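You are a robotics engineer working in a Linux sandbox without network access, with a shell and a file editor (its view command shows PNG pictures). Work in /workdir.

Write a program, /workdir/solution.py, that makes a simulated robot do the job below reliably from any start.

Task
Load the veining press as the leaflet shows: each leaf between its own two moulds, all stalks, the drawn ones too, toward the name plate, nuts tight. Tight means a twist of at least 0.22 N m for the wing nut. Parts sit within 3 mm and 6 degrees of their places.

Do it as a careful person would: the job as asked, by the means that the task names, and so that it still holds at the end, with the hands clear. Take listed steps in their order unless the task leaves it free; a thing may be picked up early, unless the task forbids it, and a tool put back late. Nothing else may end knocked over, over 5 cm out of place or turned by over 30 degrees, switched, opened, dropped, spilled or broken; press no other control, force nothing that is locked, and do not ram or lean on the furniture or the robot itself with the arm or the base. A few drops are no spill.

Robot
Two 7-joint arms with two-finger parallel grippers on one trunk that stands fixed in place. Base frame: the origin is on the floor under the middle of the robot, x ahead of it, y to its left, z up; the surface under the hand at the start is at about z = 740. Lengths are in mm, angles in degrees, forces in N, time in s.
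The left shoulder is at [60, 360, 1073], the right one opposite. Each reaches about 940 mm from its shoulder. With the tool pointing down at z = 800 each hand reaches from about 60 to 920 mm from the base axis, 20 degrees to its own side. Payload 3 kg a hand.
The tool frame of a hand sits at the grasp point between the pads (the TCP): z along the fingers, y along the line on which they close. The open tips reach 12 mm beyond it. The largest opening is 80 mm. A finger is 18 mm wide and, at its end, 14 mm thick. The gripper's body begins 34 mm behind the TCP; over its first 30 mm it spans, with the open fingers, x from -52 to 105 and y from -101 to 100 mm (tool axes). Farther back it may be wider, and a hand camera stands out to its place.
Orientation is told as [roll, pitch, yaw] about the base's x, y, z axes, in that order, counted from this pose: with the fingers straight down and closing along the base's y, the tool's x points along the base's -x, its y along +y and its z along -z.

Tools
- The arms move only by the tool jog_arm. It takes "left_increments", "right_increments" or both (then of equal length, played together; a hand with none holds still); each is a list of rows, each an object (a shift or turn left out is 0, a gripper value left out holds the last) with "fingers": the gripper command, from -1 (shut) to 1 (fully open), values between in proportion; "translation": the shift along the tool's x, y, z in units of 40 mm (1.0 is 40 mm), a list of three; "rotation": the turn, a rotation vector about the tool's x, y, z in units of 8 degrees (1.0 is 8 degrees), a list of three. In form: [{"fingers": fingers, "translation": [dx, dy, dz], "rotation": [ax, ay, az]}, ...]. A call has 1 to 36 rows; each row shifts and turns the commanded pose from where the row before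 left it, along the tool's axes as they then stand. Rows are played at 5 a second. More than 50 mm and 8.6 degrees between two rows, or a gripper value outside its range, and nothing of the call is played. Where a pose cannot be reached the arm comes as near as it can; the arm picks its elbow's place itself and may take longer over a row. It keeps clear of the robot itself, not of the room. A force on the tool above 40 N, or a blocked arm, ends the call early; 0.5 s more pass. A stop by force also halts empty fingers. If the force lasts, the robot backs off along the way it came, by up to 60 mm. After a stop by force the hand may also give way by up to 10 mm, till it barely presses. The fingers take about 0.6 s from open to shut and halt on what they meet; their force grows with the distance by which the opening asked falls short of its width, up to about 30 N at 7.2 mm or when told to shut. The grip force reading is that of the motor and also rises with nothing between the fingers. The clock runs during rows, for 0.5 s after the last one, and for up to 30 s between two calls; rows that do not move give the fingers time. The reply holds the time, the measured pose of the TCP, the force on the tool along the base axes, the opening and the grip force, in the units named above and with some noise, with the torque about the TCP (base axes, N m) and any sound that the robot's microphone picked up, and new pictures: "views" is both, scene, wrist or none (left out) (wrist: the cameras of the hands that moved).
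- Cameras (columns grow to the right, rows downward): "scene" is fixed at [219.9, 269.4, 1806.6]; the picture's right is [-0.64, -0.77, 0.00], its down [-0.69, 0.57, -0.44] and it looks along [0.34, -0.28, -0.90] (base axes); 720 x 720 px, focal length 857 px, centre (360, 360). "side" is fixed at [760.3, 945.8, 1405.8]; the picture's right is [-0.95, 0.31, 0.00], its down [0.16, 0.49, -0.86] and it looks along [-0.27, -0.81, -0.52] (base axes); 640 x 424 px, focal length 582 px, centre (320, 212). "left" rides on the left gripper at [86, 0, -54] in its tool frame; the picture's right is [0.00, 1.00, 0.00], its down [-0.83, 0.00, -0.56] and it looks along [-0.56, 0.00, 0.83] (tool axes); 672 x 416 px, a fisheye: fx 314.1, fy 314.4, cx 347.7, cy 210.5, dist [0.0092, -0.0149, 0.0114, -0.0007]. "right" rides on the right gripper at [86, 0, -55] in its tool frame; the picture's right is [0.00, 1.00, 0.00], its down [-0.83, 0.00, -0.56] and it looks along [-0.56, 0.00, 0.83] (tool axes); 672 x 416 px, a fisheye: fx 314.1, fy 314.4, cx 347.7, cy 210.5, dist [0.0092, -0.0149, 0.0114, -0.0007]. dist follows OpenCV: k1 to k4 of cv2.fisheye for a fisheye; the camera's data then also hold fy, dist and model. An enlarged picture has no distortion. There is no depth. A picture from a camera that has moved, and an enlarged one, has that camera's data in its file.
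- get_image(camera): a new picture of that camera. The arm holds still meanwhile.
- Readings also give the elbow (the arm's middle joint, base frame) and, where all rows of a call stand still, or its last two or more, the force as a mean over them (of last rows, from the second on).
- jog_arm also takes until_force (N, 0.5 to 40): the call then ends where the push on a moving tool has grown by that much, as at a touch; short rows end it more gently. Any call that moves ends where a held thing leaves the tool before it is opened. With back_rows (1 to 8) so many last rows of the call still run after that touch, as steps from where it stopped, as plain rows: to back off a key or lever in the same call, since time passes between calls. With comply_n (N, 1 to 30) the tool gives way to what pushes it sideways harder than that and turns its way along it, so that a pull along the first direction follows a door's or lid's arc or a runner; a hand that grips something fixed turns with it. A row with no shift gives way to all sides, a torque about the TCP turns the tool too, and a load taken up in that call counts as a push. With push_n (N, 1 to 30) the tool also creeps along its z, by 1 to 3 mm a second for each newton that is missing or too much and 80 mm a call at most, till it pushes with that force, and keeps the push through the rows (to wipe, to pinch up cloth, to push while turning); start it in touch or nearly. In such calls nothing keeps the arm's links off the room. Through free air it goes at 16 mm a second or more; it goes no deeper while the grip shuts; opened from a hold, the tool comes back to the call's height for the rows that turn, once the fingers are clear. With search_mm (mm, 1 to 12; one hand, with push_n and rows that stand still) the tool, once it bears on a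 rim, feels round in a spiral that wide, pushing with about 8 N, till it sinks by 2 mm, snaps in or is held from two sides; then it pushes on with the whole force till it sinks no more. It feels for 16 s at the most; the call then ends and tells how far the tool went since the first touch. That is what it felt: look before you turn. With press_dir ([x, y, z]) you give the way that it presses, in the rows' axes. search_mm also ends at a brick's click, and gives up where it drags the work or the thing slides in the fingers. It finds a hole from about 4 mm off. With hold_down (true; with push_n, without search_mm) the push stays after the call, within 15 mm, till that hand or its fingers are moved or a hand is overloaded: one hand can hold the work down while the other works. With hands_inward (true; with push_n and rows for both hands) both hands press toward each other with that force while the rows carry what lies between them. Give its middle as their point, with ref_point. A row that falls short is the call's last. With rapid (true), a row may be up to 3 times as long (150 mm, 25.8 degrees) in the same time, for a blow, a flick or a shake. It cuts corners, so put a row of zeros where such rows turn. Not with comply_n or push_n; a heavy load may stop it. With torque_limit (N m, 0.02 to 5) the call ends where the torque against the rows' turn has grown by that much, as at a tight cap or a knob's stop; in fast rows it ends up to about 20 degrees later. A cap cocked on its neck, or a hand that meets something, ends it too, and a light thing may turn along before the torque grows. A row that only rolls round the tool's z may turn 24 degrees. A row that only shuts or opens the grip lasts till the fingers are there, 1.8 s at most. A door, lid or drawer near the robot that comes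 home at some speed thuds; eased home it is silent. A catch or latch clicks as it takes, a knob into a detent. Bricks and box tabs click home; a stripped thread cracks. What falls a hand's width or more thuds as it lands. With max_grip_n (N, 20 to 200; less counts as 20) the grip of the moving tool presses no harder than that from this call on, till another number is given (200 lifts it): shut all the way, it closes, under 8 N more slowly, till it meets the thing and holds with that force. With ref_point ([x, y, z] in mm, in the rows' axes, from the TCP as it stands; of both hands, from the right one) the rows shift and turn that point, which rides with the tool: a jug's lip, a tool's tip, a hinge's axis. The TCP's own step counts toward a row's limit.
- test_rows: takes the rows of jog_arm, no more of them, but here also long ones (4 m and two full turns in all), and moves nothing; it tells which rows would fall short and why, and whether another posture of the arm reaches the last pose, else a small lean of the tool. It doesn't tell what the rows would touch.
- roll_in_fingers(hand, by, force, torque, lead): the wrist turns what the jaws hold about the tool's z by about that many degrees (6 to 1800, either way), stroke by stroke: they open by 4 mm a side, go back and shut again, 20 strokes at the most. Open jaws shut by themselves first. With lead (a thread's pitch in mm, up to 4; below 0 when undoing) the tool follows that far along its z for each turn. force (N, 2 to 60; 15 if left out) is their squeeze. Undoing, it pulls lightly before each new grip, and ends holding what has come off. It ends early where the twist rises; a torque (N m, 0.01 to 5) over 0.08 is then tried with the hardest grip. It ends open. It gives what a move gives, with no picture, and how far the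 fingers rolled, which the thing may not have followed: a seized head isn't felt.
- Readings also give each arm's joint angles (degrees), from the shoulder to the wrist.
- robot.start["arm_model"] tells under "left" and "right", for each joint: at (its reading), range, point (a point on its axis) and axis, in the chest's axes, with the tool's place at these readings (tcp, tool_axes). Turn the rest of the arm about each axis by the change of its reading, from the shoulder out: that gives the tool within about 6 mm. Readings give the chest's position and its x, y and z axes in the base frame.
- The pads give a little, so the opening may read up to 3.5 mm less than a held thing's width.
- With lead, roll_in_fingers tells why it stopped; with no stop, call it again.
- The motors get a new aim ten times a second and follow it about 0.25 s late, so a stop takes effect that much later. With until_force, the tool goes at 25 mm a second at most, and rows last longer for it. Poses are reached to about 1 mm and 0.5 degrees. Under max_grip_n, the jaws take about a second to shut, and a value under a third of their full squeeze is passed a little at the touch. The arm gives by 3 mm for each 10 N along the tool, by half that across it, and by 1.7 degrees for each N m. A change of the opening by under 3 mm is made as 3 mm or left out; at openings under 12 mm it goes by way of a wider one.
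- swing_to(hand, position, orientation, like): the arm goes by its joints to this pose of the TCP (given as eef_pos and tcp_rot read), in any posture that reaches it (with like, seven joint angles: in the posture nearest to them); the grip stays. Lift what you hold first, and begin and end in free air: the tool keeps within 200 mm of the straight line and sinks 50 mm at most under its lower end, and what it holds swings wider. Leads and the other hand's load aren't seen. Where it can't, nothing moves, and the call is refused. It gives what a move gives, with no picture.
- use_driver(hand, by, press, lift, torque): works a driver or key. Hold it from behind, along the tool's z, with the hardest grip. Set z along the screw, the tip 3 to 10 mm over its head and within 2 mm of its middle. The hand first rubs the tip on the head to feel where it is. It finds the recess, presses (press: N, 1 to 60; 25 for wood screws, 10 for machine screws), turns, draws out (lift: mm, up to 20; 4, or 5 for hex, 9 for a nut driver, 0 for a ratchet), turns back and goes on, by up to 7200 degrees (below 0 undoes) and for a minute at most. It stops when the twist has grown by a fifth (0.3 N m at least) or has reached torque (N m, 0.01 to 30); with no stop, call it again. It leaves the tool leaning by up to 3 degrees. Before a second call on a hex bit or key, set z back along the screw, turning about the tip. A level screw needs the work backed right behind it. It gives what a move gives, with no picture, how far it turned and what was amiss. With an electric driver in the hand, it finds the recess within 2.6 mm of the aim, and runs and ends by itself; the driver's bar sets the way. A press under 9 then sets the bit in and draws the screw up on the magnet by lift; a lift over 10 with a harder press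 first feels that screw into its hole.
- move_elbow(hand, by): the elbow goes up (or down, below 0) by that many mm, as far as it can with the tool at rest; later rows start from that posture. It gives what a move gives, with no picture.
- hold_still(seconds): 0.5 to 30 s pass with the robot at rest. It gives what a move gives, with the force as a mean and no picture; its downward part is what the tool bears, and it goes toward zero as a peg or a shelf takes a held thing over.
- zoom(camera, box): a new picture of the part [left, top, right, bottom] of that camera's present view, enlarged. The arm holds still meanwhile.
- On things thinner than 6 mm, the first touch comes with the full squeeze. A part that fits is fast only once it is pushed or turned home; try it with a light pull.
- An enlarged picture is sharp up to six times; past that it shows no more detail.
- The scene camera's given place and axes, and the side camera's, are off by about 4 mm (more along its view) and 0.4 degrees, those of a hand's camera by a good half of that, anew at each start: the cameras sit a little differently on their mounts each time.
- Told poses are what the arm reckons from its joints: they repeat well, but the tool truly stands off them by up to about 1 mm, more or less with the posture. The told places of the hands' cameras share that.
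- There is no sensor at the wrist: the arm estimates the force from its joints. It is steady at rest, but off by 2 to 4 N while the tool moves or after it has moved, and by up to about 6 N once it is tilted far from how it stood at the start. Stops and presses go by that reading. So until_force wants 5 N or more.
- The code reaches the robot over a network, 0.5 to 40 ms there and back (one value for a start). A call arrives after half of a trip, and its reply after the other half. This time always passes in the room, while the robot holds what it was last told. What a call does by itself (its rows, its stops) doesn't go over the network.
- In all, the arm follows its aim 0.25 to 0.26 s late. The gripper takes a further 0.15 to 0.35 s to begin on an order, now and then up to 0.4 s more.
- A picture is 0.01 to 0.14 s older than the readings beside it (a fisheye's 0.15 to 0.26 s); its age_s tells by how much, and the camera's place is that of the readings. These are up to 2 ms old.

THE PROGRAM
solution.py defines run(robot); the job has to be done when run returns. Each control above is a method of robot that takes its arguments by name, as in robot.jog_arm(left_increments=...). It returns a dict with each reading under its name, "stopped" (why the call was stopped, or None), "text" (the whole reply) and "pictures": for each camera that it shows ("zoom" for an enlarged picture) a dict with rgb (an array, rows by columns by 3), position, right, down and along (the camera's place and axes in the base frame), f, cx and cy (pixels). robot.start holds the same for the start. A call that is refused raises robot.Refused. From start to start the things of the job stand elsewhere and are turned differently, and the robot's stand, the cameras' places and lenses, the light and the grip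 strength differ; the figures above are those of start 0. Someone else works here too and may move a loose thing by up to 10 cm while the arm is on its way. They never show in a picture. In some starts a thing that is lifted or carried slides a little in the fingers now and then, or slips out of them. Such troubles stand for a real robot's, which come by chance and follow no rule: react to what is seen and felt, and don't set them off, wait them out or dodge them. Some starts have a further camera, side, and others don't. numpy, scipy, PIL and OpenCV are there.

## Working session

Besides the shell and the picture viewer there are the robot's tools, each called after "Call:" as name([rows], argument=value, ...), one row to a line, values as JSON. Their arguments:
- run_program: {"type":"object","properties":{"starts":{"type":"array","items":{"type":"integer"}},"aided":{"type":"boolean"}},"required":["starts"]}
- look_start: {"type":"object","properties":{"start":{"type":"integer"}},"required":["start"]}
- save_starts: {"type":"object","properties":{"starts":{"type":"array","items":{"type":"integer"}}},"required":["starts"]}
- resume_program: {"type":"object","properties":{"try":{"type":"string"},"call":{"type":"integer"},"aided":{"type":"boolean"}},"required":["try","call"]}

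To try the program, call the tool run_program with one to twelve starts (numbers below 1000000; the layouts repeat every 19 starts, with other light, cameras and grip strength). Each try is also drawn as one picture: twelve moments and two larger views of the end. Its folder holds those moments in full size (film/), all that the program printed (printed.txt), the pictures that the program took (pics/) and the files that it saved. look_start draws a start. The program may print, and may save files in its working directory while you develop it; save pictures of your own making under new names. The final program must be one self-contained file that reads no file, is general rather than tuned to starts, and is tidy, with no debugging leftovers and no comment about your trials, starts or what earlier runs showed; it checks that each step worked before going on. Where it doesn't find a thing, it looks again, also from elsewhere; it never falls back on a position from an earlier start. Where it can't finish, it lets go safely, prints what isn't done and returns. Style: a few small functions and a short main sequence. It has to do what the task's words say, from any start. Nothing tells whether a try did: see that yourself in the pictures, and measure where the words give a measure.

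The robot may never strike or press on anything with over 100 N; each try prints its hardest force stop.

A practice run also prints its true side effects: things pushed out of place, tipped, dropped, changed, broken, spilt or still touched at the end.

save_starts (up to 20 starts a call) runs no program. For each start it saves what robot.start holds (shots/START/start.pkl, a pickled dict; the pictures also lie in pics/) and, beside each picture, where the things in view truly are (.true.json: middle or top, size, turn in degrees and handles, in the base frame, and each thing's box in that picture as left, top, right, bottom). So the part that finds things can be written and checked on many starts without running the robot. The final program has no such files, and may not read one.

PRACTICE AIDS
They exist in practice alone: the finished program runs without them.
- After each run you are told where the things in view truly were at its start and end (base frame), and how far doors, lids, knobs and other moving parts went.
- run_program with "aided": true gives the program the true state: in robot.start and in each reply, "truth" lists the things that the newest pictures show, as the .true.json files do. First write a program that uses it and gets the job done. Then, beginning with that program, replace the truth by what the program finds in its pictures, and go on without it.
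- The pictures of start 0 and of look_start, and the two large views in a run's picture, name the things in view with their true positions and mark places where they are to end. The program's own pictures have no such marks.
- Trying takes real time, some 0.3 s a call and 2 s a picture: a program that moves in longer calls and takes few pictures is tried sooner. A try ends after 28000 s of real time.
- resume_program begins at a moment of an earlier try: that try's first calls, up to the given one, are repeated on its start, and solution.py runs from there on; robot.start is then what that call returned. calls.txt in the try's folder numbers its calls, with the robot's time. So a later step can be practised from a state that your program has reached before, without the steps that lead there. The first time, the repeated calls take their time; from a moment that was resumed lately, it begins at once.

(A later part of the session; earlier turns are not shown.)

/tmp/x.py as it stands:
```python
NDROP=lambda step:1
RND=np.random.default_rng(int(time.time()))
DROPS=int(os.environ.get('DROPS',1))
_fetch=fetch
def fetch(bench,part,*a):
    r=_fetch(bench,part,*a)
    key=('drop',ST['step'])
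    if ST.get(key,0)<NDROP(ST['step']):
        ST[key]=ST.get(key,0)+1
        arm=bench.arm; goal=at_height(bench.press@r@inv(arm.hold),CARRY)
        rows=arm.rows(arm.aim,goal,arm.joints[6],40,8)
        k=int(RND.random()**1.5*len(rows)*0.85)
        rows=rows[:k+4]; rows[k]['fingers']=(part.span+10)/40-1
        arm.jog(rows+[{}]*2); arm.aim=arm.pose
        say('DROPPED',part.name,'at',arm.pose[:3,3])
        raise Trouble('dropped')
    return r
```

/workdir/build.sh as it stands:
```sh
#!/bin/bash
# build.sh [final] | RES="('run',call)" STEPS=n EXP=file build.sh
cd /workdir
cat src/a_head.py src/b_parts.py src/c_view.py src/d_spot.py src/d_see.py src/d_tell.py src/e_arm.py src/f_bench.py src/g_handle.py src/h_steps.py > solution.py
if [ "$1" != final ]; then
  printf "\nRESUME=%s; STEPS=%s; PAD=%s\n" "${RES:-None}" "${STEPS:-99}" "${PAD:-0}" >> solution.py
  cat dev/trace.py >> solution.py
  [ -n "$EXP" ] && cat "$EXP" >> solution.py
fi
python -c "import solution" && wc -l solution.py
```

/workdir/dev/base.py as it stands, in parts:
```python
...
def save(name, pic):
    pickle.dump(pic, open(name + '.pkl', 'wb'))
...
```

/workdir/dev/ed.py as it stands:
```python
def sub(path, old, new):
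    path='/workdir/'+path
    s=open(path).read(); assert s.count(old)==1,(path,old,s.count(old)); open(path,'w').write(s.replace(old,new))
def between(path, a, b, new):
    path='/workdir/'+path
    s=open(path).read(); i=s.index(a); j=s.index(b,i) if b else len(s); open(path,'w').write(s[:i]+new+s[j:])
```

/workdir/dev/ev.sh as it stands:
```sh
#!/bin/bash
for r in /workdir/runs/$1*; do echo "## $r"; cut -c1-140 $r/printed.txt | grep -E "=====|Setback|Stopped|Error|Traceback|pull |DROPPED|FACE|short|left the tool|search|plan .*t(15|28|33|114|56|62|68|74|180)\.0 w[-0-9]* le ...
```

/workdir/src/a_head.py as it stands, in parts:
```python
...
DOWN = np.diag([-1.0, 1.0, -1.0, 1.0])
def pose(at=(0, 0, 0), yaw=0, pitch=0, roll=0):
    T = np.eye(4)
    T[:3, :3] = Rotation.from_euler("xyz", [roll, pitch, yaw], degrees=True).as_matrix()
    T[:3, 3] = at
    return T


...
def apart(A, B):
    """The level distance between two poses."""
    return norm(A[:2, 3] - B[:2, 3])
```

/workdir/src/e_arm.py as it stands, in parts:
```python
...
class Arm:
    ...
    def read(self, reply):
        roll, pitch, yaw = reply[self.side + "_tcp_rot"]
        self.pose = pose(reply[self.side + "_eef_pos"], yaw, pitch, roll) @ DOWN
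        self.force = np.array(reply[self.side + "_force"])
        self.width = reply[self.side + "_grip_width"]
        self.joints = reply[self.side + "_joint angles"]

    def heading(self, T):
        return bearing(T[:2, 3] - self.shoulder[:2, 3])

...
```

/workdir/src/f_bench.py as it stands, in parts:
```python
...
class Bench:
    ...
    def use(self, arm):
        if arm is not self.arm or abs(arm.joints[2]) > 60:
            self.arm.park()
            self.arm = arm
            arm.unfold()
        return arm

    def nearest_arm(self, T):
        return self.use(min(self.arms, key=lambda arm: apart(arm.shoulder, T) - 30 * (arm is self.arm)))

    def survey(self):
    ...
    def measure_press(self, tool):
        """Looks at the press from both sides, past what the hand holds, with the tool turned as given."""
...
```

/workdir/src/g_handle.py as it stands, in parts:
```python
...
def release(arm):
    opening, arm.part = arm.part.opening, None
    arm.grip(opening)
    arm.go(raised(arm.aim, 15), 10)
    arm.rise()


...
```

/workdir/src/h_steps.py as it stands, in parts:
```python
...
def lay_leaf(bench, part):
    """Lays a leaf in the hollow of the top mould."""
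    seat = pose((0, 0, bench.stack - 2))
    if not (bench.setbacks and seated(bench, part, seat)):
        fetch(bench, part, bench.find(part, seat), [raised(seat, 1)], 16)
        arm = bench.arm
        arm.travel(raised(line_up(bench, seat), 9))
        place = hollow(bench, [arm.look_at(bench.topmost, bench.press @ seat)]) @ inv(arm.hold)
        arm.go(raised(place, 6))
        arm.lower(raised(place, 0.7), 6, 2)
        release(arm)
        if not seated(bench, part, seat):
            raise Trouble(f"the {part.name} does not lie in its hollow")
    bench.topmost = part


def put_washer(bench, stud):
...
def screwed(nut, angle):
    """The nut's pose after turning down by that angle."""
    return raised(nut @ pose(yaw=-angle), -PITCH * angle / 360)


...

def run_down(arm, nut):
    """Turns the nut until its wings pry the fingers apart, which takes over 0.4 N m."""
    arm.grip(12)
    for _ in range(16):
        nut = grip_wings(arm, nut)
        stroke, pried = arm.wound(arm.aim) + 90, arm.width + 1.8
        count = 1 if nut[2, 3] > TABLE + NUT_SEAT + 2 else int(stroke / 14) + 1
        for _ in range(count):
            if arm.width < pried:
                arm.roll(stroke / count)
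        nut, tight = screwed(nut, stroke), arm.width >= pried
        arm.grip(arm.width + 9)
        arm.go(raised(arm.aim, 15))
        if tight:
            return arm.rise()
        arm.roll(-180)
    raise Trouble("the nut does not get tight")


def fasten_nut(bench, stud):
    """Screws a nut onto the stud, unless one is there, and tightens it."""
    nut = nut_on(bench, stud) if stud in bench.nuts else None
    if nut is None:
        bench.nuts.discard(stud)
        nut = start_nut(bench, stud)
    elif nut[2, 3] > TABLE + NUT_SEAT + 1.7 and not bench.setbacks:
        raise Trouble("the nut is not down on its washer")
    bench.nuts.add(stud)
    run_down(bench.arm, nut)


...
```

Call:
resume_program(try="056_start132", call=776)

```text
start 132: the program ran to its end; ended at 1125 s after 12 calls; force stops 2, the hardest at 49 N; side effects: none; picture: runs/057_start132/film.png
truly, at the start (base frame, mm): veining press base middle [386.0, 148.0, 789.0], turned -13.0 degrees; blue lower mould middle [615.0, 276.0, 745.0], turned -85.0 degrees; wired rose leaf middle [626.0, 10.0, 755.0], turned -103.0 degrees; blue upper mould middle [693.0, -128.0, 745.0], turned -96.0 degrees; yellow lower mould middle [699.0, 297.0, 745.0], turned -86.0 degrees; wired round leaf middle [658.0, 154.0, 755.0], turned -103.0 degrees; yellow upper mould middle [373.0, -74.0, 745.0], turned -73.0 degrees; red lower mould middle [476.0, 300.0, 745.0], turned -63.0 degrees; wired willow leaf middle [642.0, 82.0, 755.0], turned -103.0 degrees; red upper mould middle [541.0, -162.0, 745.0], turned -69.0 degrees; press bar middle [759.0, 92.0, 746.0], turned -87.0 degrees; washer middle [766.0, 316.0, 757.0], turned -90.0 degrees; washer middle [766.0, -84.0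, 757.0], turned -90.0 degrees; wing nut middle [766.0, 255.0, 759.0], turned -90.0 degrees; wing nut middle [766.0, -145.0, 759.0], turned -90.0 degrees; cork block middle [659.0, 78.0, 747.0], turned -103.0 degrees
truly, at the end (base frame, mm): veining press base middle [386.0, 148.0, 789.0], turned -13.0 degrees; blue lower mould middle [387.0, 148.0, 763.0], turned -13.0 degrees; wired rose leaf middle [383.0, 129.0, 766.0], turned -13.0 degrees; blue upper mould middle [386.0, 149.0, 773.0], turned -13.0 degrees; yellow lower mould middle [386.0, 147.0, 783.0], turned -13.0 degrees; wired round leaf middle [382.0, 128.0, 786.0], turned -13.0 degrees; yellow upper mould middle [385.0, 148.0, 793.0], turned -13.0 degrees; red lower mould middle [386.0, 148.0, 803.0], turned -13.0 degrees; wired willow leaf middle [382.0, 130.0, 806.0], turned -13.0 degrees; red upper mould middle [386.0, 148.0, 813.0], turned -13.0 degrees; press bar middle [386.0, 148.0, 824.0], turned -13.0 degrees; washer middle [437.0, 136.0, 831.0], turned -144.0 degrees; washer middle [335.0, 159.0, 831.0], turned -10.0 degrees; wing nut middle [335.0, 160.0, 843.0], turned 9.0 degrees; wing nut middle [766.0, -145.0, 759.0], turned -90.0 degrees; cork block middle [658.0, 78.0, 747.0], turned -102.0 degrees
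                                                                                                                                                                                                                                                                                                                                                                                                                                                                                                                                                                                                                                                                                                                                                                                                                                                                                                                                                                                                                                                                                                                                                                                                                                                                                                                                                                                                                                                                                                                                                                                                                                                                                                                                                                                                                                                                                                                                                                                                                                                                                                                                                                                                                                                                                                                                                                                                                                                                                                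                                                                                      END real 31 s
```

```bash
cd /workdir && cut -c1-420 runs/057_start132/printed.txt | grep -v "^ *$" | head -50
```

```text
[776 0s] ===== 14 fasten_nut -52.0
[776 0s] left [335.9 159.3 868.6] 12.2 [-10.3, -14.2, 53.4, 165.8, 27.7, 25.3, 25.6]
[777 1103s] 1.3 6 3.5 [335.7 159.  853.1] [ 1.3 -0.4  3.4] stopped in row 14 (left hand): the force on the tool changed by as much as was asked; the commanded pose now lies on the row's line, as far along as the tool got
[779 1108s] 1.3 6 3.7999999999999545 [335.7 159.4 853.4] [-0.5 -1.3  1.8] stopped in row 14 (left hand): the force on the tool changed by as much as was asked; the commanded pose now lies on the row's line, as far along as the tool got
[781 1111s] jog stopped in row 10 (left hand): the force on the tool passed its limit at 40 N (the readings are from after the stop); the commanded pose is now the me
[781 1111s] 2 6 3.8999999999999773 [336.1 158.8 853.5] [ 1.8 -0.3  0.7] stopped in row 10 (left hand): the force on the tool passed its limit at 40 N (the readings are from after the stop); the commanded pose is now the measured one
[781 1111s] time: 1111.3
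left_eef_pos: [336.1, 158.8, 853.5]
left_tcp_rot: [-0.1, 0.1, 8.9]
left_force: [1.8, -0.3, 0.7]
left_ft_torque: [0.05, 0.27, 0.02]
left_grip_width: 12.2
left_gripper_force: 0.0
left_joint angles: [-13.7, -9.4, 55.8, 166.0, 22.8, 20.8, 29.1]
left_elbow: [71.0, 291.9, 1391.8]
right_eef_pos: [381.6, -329.9, 1049.7]
right_tcp_rot: [0.0, 0.2, 0.2]
right_force: [-0.3, -1.3, -1.1]
right_ft_torque: [0.17, -0.16, 0.04]
right_grip_width: 80.0
right_gripper_force: 0.0
right_joint angles: [1.8, -40.4, 3.4, 158.7, 2.5, 61.8, 3.0]
right_elbow: [-81.8, -360.0, 1366.9]
left joints allow a turn about the tool's z of: [250.0, -120.0]
chest position: [0.1, 0.1, 1073.0]
chest axes: [[1.0, 0.0, -0.0001], [0.0, 1.0, 0.0], [0.0001, 0.0, 1.0]]
stops so far: 1, the hardest at 40 N
stopped in row 10 (left hand): the force on the tool passed its limit at 40 N (the readings are from after the stop); the commanded pose is now the measured one
[783 1115s] 2 6 3.699999999999932 [335.6 159.2 853.3] [ 0.  -2.   2.7] stopped in row 10 (left hand): the force on the tool changed by as much as was asked; the commanded pose now lies on the row's line, as far along as the tool got
[785 1119s] lower touch 3.7 at [336.2 159.5 853.3] aim [335.9 159.3 849.6]
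[785 1119s] 1.3 5 3.699999999999932 [336.2 159.5 853.3] [-1.  -0.1  3.7] stopped in row 14 (left hand): the force on the tool changed by as much as was asked; the commanded pose now lies on the row's line, as far along as the tool got
[787 1124s] jog stopped in row 14 (left hand): the force on the tool passed its limit at 49 N (the readings are from after the stop); the commanded pose is now the me
[787 1124s] 1.3 6 3.699999999999932 [336.6 159.6 853.3] [-0.5 -0.8  0.2] stopped in row 14 (left hand): the force on the tool passed its limit at 49 N (the readings are from after the stop); the commanded pose is now the measured one
```

```bash
cd /workdir/dev && python - <<'E'
from ed import *
sub('src/f_bench.py','''    def nearest_arm(self, T):
        return self.use(min(self.arms, key=lambda arm: apart(arm.shoulder, T) - 30 * (arm is self.arm)))
''','''    def arm_for(self, T):
        """The nearer arm, unless it would be cramped there."""
        def effort(arm):
            distance = apart(arm.shoulder, T)
            return distance + 320 * (distance < 430) - 30 * (arm is self.arm)
        return self.use(min(self.arms, key=effort))
''')
import re
for f in ('f_bench','g_handle','h_steps'):
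    p=f'/workdir/src/{f}.py'; s=open(p).read(); open(p,'w').write(s.replace('nearest_arm','arm_for'))
sub('src/h_steps.py','''    release(arm)
    return screwed(bench.press @ seat, 272)
''','''    release(arm)
    bench.nuts.add(stud)
    if bench.arm_for(turned) is not arm:
        bench.measure_press(pose(yaw=bench.arm.heading(turned)) @ DOWN)
    return screwed(bench.press @ seat, 272)
''')
sub('src/h_steps.py','''    bench.nuts.add(stud)
    run_down(''','''    run_down(''')
E
grep -n "nearest_arm" /workdir/dev/*.py /workdir/src/*.py; grep "===== 14" /workdir/runs/056_start132/printed.txt /workdir/runs/055_start119/printed.txt; cd /workdir; RES="[('056_start132',$(grep '===== 14' runs/056_start132/printed.txt | sed 's/\[\([0-9]*\) .*/\1/'))]" PAD=25 ./build.sh
```

```text
/workdir/dev/e9.py:19:        arm, views = self.nearest_arm(guess), []
/workdir/runs/056_start132/printed.txt:[662 930s] ===== 14 fasten_nut -52.0
/workdir/runs/055_start119/printed.txt:[657 958s] ===== 14 fasten_nut -52.0
1439 solution.py
```

Call:
resume_program(try="056_start132", call=662)

```text
start 132: the program ran to its end; ended at 1433 s after 336 calls; force stops 0; side effects: none; picture: runs/058_start132/film.png
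truly, at the start (base frame, mm): veining press base middle [386.0, 148.0, 789.0], turned -13.0 degrees; blue lower mould middle [615.0, 276.0, 745.0], turned -85.0 degrees; wired rose leaf middle [626.0, 10.0, 755.0], turned -103.0 degrees; blue upper mould middle [693.0, -128.0, 745.0], turned -96.0 degrees; yellow lower mould middle [699.0, 297.0, 745.0], turned -86.0 degrees; wired round leaf middle [658.0, 154.0, 755.0], turned -103.0 degrees; yellow upper mould middle [373.0, -74.0, 745.0], turned -73.0 degrees; red lower mould middle [476.0, 300.0, 745.0], turned -63.0 degrees; wired willow leaf middle [642.0, 82.0, 755.0], turned -103.0 degrees; red upper mould middle [541.0, -162.0, 745.0], turned -69.0 degrees; press bar middle [759.0, 92.0, 746.0], turned -87.0 degrees; washer middle [766.0, 316.0, 757.0], turned -90.0 degrees; washer middle [766.0, -84.0, 757.0], turned -90.0 degrees; wing nut middle [766.0, 255.0, 759.0], turned -90.0 degrees; wing nut middle [766.0, -145.0, 759.0], turned -90.0 degrees; cork block middle [659.0, 78.0, 747.0], turned -103.0 degrees
truly, at the end (base frame, mm): veining press base middle [387.0, 148.0, 789.0], turned -12.0 degrees; blue lower mould middle [387.0, 148.0, 763.0], turned -12.0 degrees; wired rose leaf middle [384.0, 129.0, 766.0], turned -12.0 degrees; blue upper mould middle [386.0, 149.0, 773.0], turned -12.0 degrees; yellow lower mould middle [387.0, 147.0, 783.0], turned -12.0 degrees; wired round leaf middle [383.0, 128.0, 786.0], turned -12.0 degrees; yellow upper mould middle [386.0, 148.0, 793.0], turned -12.0 degrees; red lower mould middle [387.0, 148.0, 802.0], turned -13.0 degrees; wired willow leaf middle [383.0, 130.0, 805.0], turned -12.0 degrees; red upper mould middle [387.0, 149.0, 812.0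], turned -12.0 degrees; press bar middle [387.0, 149.0, 823.0], turned -12.0 degrees; washer middle [438.0, 137.0, 830.0], turned -144.0 degrees; washer middle [336.0, 159.0, 830.0], turned -10.0 degrees; wing nut middle [336.0, 159.0, 842.0], turned -176.0 degrees; wing nut middle [438.0, 137.0, 842.0], turned 22.0 degrees; wreath arc middle [505.0, -545.0, 751.0], turned 0.0 degrees
                                                                                                                                                                                                                                                                                                                                                                                                                                                                                                                                                                                                                                                                                                                                                                                                                                                                                                                                                                                                                                                                                                                                                                                                                                                                                                                                                                                                                                                                                                                                                                                                                                                                                                                                                                                                                                                                                                                                                                                                                                                                                           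                                                                                                                                                                                                                                                                                                                                                                                                                                                                                          END real 988 s
```

```bash
cd /workdir && grep -v "nut_pose\|^ *$" runs/058*/printed.txt | cut -c1-150 | head -60
```

```text
[662 0s] ===== 14 fasten_nut -52.0
[662 0s] candidates wing nut [[766, 256], [766, -144]]
[677 950s] measure wing nut v7 [766.1 255.1 747.4] y-90.1 t0.3 q0.97 shows 0.00
[678 950s] plan 336 grips: left grip [766.1 255.1 766.4] y-0.1 t0.0 w8 goal [336.  159.3 836.3] y-192.5 t0.0 w-66 lean 0
[684 962s]   fit wing nut v10 q1.00 [766.1 255.3 747.5] y-90.0 t0.1 d [-0.2  0.   0.1  0.2  0.   0.1]
[689 970s] take wing nut w 38.8
[695 977s]   fit press v11 q0.73 [386.6 147.8 741. ] y-12.5 t0.0 d [-0.1 -0.3  1.   0.  -0.   0. ]
[695 977s]   fit press v11 q0.74 [386.7 147.8 741. ] y-12.5 t0.0 d [-0.1 -0.3  1.   0.  -0.   0. ]
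[697 978s]   fit wing nut v13 q1.00 [329.  202.8 871.7] y-36.5 t0.3 d [-0.2  0.1  0.2  0.4 -0.3 -0.2]
[697 978s]   fit wing nut v13 q1.00 [328.6 202.5 872.1] y-36.2 t0.7 d [-0.3 -0.4  0.6  0.7  0.2  0.2]
[704 994s] press_down {} to [335.8 159.3 854.1] w38.8 F[0.  0.2 4.9] 
[716 1016s]   fit press v14 q0.79 [386.3 148.3 740.1] y-12.5 t0.0 d [-0.5  0.4  0.1  0.   0.  -0.1]
[716 1016s]   fit press v14 q0.78 [386.3 148.3 740.4] y-12.5 t0.0 d [-0.5  0.4  0.4  0.   0.  -0.1]
[720 1028s] grip_wings z 835.0 (835.1) w3.2 []
[727 1040s] grip_wings z 834.3 (834.3) w3.2 ['3.2/0.1']
[734 1053s] grip_wings z 833.7 (833.7) w3.2 ['3.2/0.1']
[741 1067s] grip_wings z 833.2 (833.1) w3.2 ['3.2/0.1']
[748 1081s] grip_wings z 832.4 (832.6) w3.2 ['3.2/0.1']
[767 1102s] grip_wings z 831.9 (831.8) w3.2 ['3.2/0.2']
[786 1122s] grip_wings z 831.3 (831.3) w3.2 ['3.4/0.0']
[805 1143s] grip_wings z 830.9 (830.7) w4.0 ['4.4/0.6']
[810 1148s] run_down from [335.5 159.6 835.1] y52.0 t0.0 strokes ['5.6/0.6', '7.0/0.6']
[810 1148s] ===== 15 fasten_nut 52.0
[810 1148s] candidates wing nut [[766, -144]]
[825 1171s] measure wing nut v16 [ 765.5 -144.6  747.8] y-269.7 t0.1 q1.00 shows 0.00
[826 1171s] plan 340 grips: right grip [ 765.6 -144.6  766.8] y0.3 t0.0 w17 goal [437.1 137.  836.1] y-192.5 t0.0 w-25 lean 0
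[832 1183s]   fit wing nut v19 q1.00 [ 765.5 -144.7  747.9] y-269.7 t0.1 d [-0.   0.1  0.  -0.2  0.   0. ]
[837 1191s] take wing nut w 38.8
[843 1203s]   fit press v20 q0.84 [386.1 148.1 740.7] y-12.5 t0.0 d [-0.1 -0.2  0.7 -0.   0.   0.1]
[843 1203s]   fit press v20 q0.84 [386.1 148.1 740.7] y-12.5 t0.0 d [-0.2 -0.2  0.7 -0.   0.   0.1]
[845 1204s]   fit wing nut v22 q0.99 [316.6 189.2 872.4] y-37.3 t0.7 d [ 0.1 -0.1  0.2 -0.4  0.5 -0.2]
[845 1204s]   fit wing nut v22 q0.98 [316.7 189.4 872.6] y-37.8 t1.3 d [ 0.1  0.1  0.4 -0.9  0.7 -0.7]
[850 1212s] lower touch 0.5 at [437.2 136.9 855.7] aim [436.7 137.1 855.2]
[852 1220s] press_down {} to [436.5 136.8 854.6] w38.8 F[ 0.7 -2.   3.1] 
[864 1238s]   fit press v23 q0.86 [386.6 148.2 740.6] y-12.4 t0.0 d [ 0.5  0.2  0.6  0.  -0.   0.1]
[864 1238s]   fit press v23 q0.86 [386.6 148.2 740.6] y-12.4 t0.0 d [ 0.5  0.2  0.6  0.  -0.   0. ]
[868 1247s] grip_wings z 835.2 (835.6) w3.2 []
[875 1260s] grip_wings z 834.5 (834.4) w3.2 ['3.2/-0.1']
[882 1273s] grip_wings z 833.7 (833.9) w3.2 ['3.2/0.0']
[889 1285s] grip_wings z 833.3 (833.1) w3.2 ['3.2/-0.1']
[896 1298s] grip_wings z 832.4 (832.7) w3.2 ['3.2/-0.0']
[915 1318s] grip_wings z 831.9 (831.8) w3.2 ['3.2/0.0']
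[934 1338s] grip_wings z 831.3 (831.3) w3.2 ['3.2/-0.0']
[953 1358s] grip_wings z 830.6 (830.7) w4.4 ['4.6/0.4']
[957 1363s] run_down from [437.4 137.  835.6] y50.9 t0.0 strokes ['9.4/0.5']
[957 1363s] ===== 16 fasten_nut -52.0
[969 1381s] measure wing nut v25 [335.7 159.3 831. ] y4.8 t0.5 q0.97 shows 0.00
[973 1391s] grip_wings z 830.5 (831.0) w3.2 []
[977 1396s] run_down from [335.7 159.3 831. ] y4.8 t0.0 strokes ['6.8/0.7']
[977 1396s] ===== 17 fasten_nut 52.0
[989 1416s] measure wing nut v28 [437.7 137.3 830.5] y21.9 t0.7 q0.97 shows 0.00
[993 1425s] grip_wings z 830.7 (830.5) w3.2 []
[997 1430s] run_down from [437.7 137.3 830.5] y21.9 t0.0 strokes ['6.4/0.4']
                                                                                                                                                      
```

```bash
cd /workdir && PAD=25 EXP=/tmp/x.py ./build.sh
```

```text
1456 solution.py
```

Call:
run_program(starts=[137,144])

```text
start 137: the program ran to its end; ended at 658 s after 525 calls; force stops 0; side effects: none; picture: runs/059_start137/film.png
truly, at the start (base frame, mm): veining press base middle [481.0, 254.0, 789.0], turned -15.0 degrees; blue lower mould middle [579.0, 461.0, 745.0], turned -64.0 degrees; wired rose leaf middle [634.0, 129.0, 755.0], turned -102.0 degrees; blue upper mould middle [690.0, -24.0, 745.0], turned -98.0 degrees; yellow lower mould middle [696.0, 483.0, 745.0], turned -84.0 degrees; wired round leaf middle [665.0, 274.0, 755.0], turned -102.0 degrees; yellow upper mould middle [456.0, 53.0, 745.0], turned -124.0 degrees; red lower mould middle [428.0, 466.0, 745.0], turned -74.0 degrees; wired willow leaf middle [650.0, 202.0, 755.0], turned -102.0 degrees; red upper mould middle [584.0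, -16.0, 745.0], turned -110.0 degrees; press bar middle [760.0, 246.0, 746.0], turned -92.0 degrees; washer middle [766.0, 466.0, 757.0], turned -90.0 degrees; washer middle [766.0, 66.0, 757.0], turned -90.0 degrees; wing nut middle [766.0, 405.0, 759.0], turned -90.0 degrees; wing nut middle [766.0, 5.0, 759.0], turned -90.0 degrees; red rose pick middle [677.0, -277.0, 769.0], turned -90.0 degrees
truly, at the end (base frame, mm): veining press base middle [481.0, 254.0, 789.0], turned -15.0 degrees; blue lower mould middle [504.0, 310.0, 756.0], turned -15.0 degrees; wired rose leaf middle [634.0, 129.0, 755.0], turned -102.0 degrees; blue upper mould middle [690.0, -24.0, 745.0], turned -98.0 degrees; yellow lower mould middle [696.0, 483.0, 745.0], turned -84.0 degrees; wired round leaf middle [665.0, 274.0, 755.0], turned -102.0 degrees; yellow upper mould middle [456.0, 53.0, 745.0], turned -124.0 degrees; red lower mould middle [428.0, 466.0, 745.0], turned -74.0 degrees; wired willow leaf middle [650.0, 202.0, 755.0], turned -102.0 degrees; red upper mould middle [584.0, -16.0, 745.0], turned -110.0 degrees; press bar middle [760.0, 246.0, 746.0], turned -92.0 degrees; washer middle [766.0, 466.0, 757.0], turned -90.0 degrees; washer middle [766.0, 66.0, 757.0], turned -90.0 degrees; wing nut middle [766.0, 405.0, 759.0], turned -90.0 degrees; wing nut middle [766.0, 5.0, 759.0], turned -90.0 degrees; cork block middle [667.0, 198.0, 747.0], turned -102.0 degrees
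                                                                                                                                                                                                                                                                                                                                                                                                                                                                                                                                                                                                                                                                                                                                                                                                                                                                                                                                                                                                                                                                                                                                                                                                                                                                                                                                                                                                                                                                                                                                                                                                                                                                                                                                                                                                                                                                                                                                                                                                                                                                                                                                                                                                                                                                                                                                                                                                                                                                                                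                                                                                     END real 388 s

start 144: the program ran to its end; ended at 2167 s after 1476 calls; force stops 1, the hardest at 40 N; side effects: none; picture: runs/059_start144/film.png
truly, at the start (base frame, mm): veining press base middle [382.0, 96.0, 789.0], turned -168.0 degrees; blue lower mould middle [568.0, 345.0, 745.0], turned -83.0 degrees; wired rose leaf middle [681.0, 11.0, 755.0], turned -89.0 degrees; blue upper mould middle [692.0, -152.0, 745.0], turned -82.0 degrees; yellow lower mould middle [667.0, 357.0, 745.0], turned -91.0 degrees; wired round leaf middle [677.0, 159.0, 755.0], turned -89.0 degrees; yellow upper mould middle [462.0, -116.0, 745.0], turned -118.0 degrees; red lower mould middle [470.0, 271.0, 745.0], turned -82.0 degrees; wired willow leaf middle [679.0, 85.0, 755.0], turned -89.0 degrees; red upper mould middle [579.0, -28.0, 745.0], turned -102.0 degrees; press bar middle [760.0, 53.0, 746.0], turned -86.0 degrees; washer middle [746.0, 394.0, 757.0], turned -91.0 degrees; washer middle [766.0, -84.0, 757.0], turned -90.0 degrees; wing nut middle [745.0, 333.0, 759.0], turned -91.0 degrees; wing nut middle [766.0, -145.0, 759.0], turned -90.0 degrees; red rose pick middle [677.0, -427.0, 769.0], turned -90.0 degrees
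truly, at the end (base frame, mm): veining press base middle [382.0, 96.0, 789.0], turned -169.0 degrees; blue lower mould middle [381.0, 96.0, 763.0], turned -169.0 degrees; wired rose leaf middle [625.0, 36.0, 742.0], turned -110.0 degrees; blue upper mould middle [692.0, -152.0, 745.0], turned -82.0 degrees; yellow lower mould middle [667.0, 357.0, 745.0], turned -91.0 degrees; wired round leaf middle [677.0, 159.0, 755.0], turned -89.0 degrees; yellow upper mould middle [462.0, -116.0, 745.0], turned -118.0 degrees; red lower mould middle [470.0, 271.0, 745.0], turned -82.0 degrees; wired willow leaf middle [679.0, 85.0, 755.0], turned -89.0 degrees; red upper mould middle [569.0, -28.0, 745.0], turned -88.0 degrees; press bar middle [760.0, 53.0, 746.0], turned -86.0 degrees; washer middle [746.0, 394.0, 757.0], turned -91.0 degrees; washer middle [766.0, -84.0, 757.0], turned -90.0 degrees; wing nut middle [745.0, 333.0, 759.0], turned -91.0 degrees; wing nut middle [766.0, -145.0, 759.0], turned -90.0 degrees; cork block middle [697.0, 86.0, 747.0], turned -89.0 degrees
                                                                                                                                                                                                                                                                                                                                                                                                                                                                                                                                                                                                                                                                                                                                                                                                                                                                                                                                                                                                                                                                                                                                                                                                                                                                                                                                                         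                                                                                                                                                                                                                                                                                                                                                                                                                                                                                                                                                                                                                                                                                                                                                                                                                                                                                                                                                                                                                                                                                                                                                                                                                           END real 1194 s
```

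```bash
cd /workdir && dev/ev.sh 059 70 | grep -v "search_mm" | cut -c1-130
```

```text
## /workdir/runs/059_start137
[83 109s] ===== 1 stack_plate blue mould
[99 132s] DROPPED blue mould at [467.9 257.5 885.6]
Setback: no blue mould was found
Setback: no blue mould was found
Setback: no blue mould was found
Setback: no blue mould was found
Setback: no blue mould was found
Setback: no blue mould was found
Setback: no blue mould was found
Setback: no blue mould was found
Stopped: too many setbacks. Not done: lower blue mould, rose leaf, upper blue mould, lower yellow mould, round leaf, upper yellow 
## /workdir/runs/059_start144
[89 110s] ===== 1 stack_plate blue mould
[105 132s] DROPPED blue mould at [504.1 266.5 885.7]
[185 248s] ===== 2 lay_leaf rose leaf
[204 282s] DROPPED rose leaf at [523.4  71.1 885.3]
Setback: the fingers are blocked
[330 468s] pull True [649.3   8.6 740. ] y-141.0 t0.0 by 60
[350 499s] pull True [649.4   8.9 740. ] y-140.5 t0.0 by 60
[370 530s] pull True [649.5   9.1 740. ] y-140.6 t0.0 by 60
[390 562s] pull True [649.3   9.1 740. ] y-140.6 t0.0 by 60
[410 593s] pull True [649.1   8.9 740. ] y-140.5 t0.0 by 60
[412 596s]   short left [ -9.4 -11.3   1.6   4.  -26.9  16.8] [607.3  73.1 885. ] y-27.7 t0.0 F [ 0.3 -0.4  0.6]
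[413 597s]   short left [ -8.  -10.9  -4.2   4.  -26.9  16.8] [607.3  73.1 878.2] y-27.7 t0.0 F [1.2 0.4 0. ]
[416 599s]   short left [  6.  -11.3   3.7  17.2 -23.   74.2] [607.3  73.1 885. ] y32.3 t0.0 F [-0.1  0.9  0.9]
[417 599s]   short left [  6.1 -10.1  -3.2  16.9 -23.2  72.7] [607.3  73.1 878.2] y32.3 t0.0 F [ 0.6 -0.3  0.5]
[423 604s]   short left [-204.4 -377.6  151.     7.5  -24.3   37.1] [ 380.  480. 1050.] y0.0 t0.0 F [ 0.8 -0.1 -0.1]
[437 628s] pull True [650.1   8.8 740. ] y-140.0 t0.0 by 60
Setback: no grip was found for the rose leaf
[508 728s] pull True [649.4   9.1 740. ] y-140.6 t0.0 by 60
[528 759s] pull True [649.4   8.9 740. ] y-140.5 t0.0 by 60
[548 789s] pull True [649.5   8.9 740. ] y-140.5 t0.0 by 60
[568 820s] pull True [649.3   8.8 740. ] y-140.5 t0.0 by 60
[588 851s] pull True [649.6   8.9 740. ] y-140.5 t0.0 by 60
[608 881s] pull True [649.5   8.7 740. ] y-140.5 t0.0 by 60
Setback: no grip was found for the rose leaf
[679 981s] pull True [649.2   8.7 740. ] y-140.9 t0.0 by 60
[699 1012s] pull True [649.4   8.9 740. ] y-140.5 t0.0 by 60
[719 1042s] pull True [649.2   9.  740. ] y-140.5 t0.0 by 60
[739 1073s] pull True [649.5   8.9 740. ] y-140.5 t0.0 by 60
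[759 1104s] pull True [649.7   9.  740. ] y-140.5 t0.0 by 60
[779 1134s] pull True [649.4   8.8 740. ] y-140.5 t0.0 by 60
Setback: no grip was found for the rose leaf
[850 1233s] pull True [649.7   9.2 740. ] y-140.6 t0.0 by 60
[870 1263s] pull True [649.5   8.9 740. ] y-140.5 t0.0 by 60
[890 1293s] pull True [649.6   8.9 740. ] y-140.5 t0.0 by 60
[910 1323s] pull True [649.6   9.  740. ] y-140.5 t0.0 by 60
[930 1354s] pull True [649.3   9.1 740. ] y-140.5 t0.0 by 60
[950 1384s] pull True [649.4   8.8 740. ] y-140.5 t0.0 by 60
Setback: no grip was found for the rose leaf
[1021 1486s] pull True [649.5   9.3 740. ] y-140.6 t0.0 by 60
[1041 1517s] pull True [649.5   9.  740. ] y-140.5 t0.0 by 60
[1061 1548s] pull True [649.3   8.9 740. ] y-140.5 t0.0 by 60
[1081 1580s] pull True [649.3   9.  740. ] y-140.5 t0.0 by 60
[1101 1611s] pull True [649.3   9.1 740. ] y-140.5 t0.0 by 60
[1121 1642s] pull True [649.2   9.  740. ] y-140.6 t0.0 by 60
Setback: no grip was found for the rose leaf
[1192 1743s] pull True [649.2   8.5 740. ] y-140.9 t0.0 by 60
[1212 1773s] pull True [649.3   9.1 740. ] y-140.5 t0.0 by 60
[1232 1804s] pull True [649.5   9.  740. ] y-140.5 t0.0 by 60
[1252 1835s] pull True [649.4   9.  740. ] y-140.5 t0.0 by 60
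[1272 1865s] pull True [649.3   9.  740. ] y-140.5 t0.0 by 60
[1292 1896s] pull True [649.5   8.8 740. ] y-140.6 t0.0 by 60
Setback: no grip was found for the rose leaf
[1363 1996s] pull True [649.5   9.2 740. ] y-140.6 t0.0 by 60
[1383 2027s] pull True [649.4   8.9 740. ] y-140.5 t0.0 by 60
[1403 2058s] pull True [649.6   8.8 740. ] y-140.5 t0.0 by 60
[1423 2089s] pull True [649.5   9.  740. ] y-140.5 t0.0 by 60
[1443 2120s] pull True [649.5   9.  740. ] y-140.5 t0.0 by 60
[1463 2151s] pull True [649.7   8.9 740. ] y-140.5 t0.0 by 60
Setback: no grip was found for the rose leaf
Stopped: too many setbacks. Not done: rose leaf, upper blue mould, lower yellow mould, round leaf, upper yellow mould, lower red m
```

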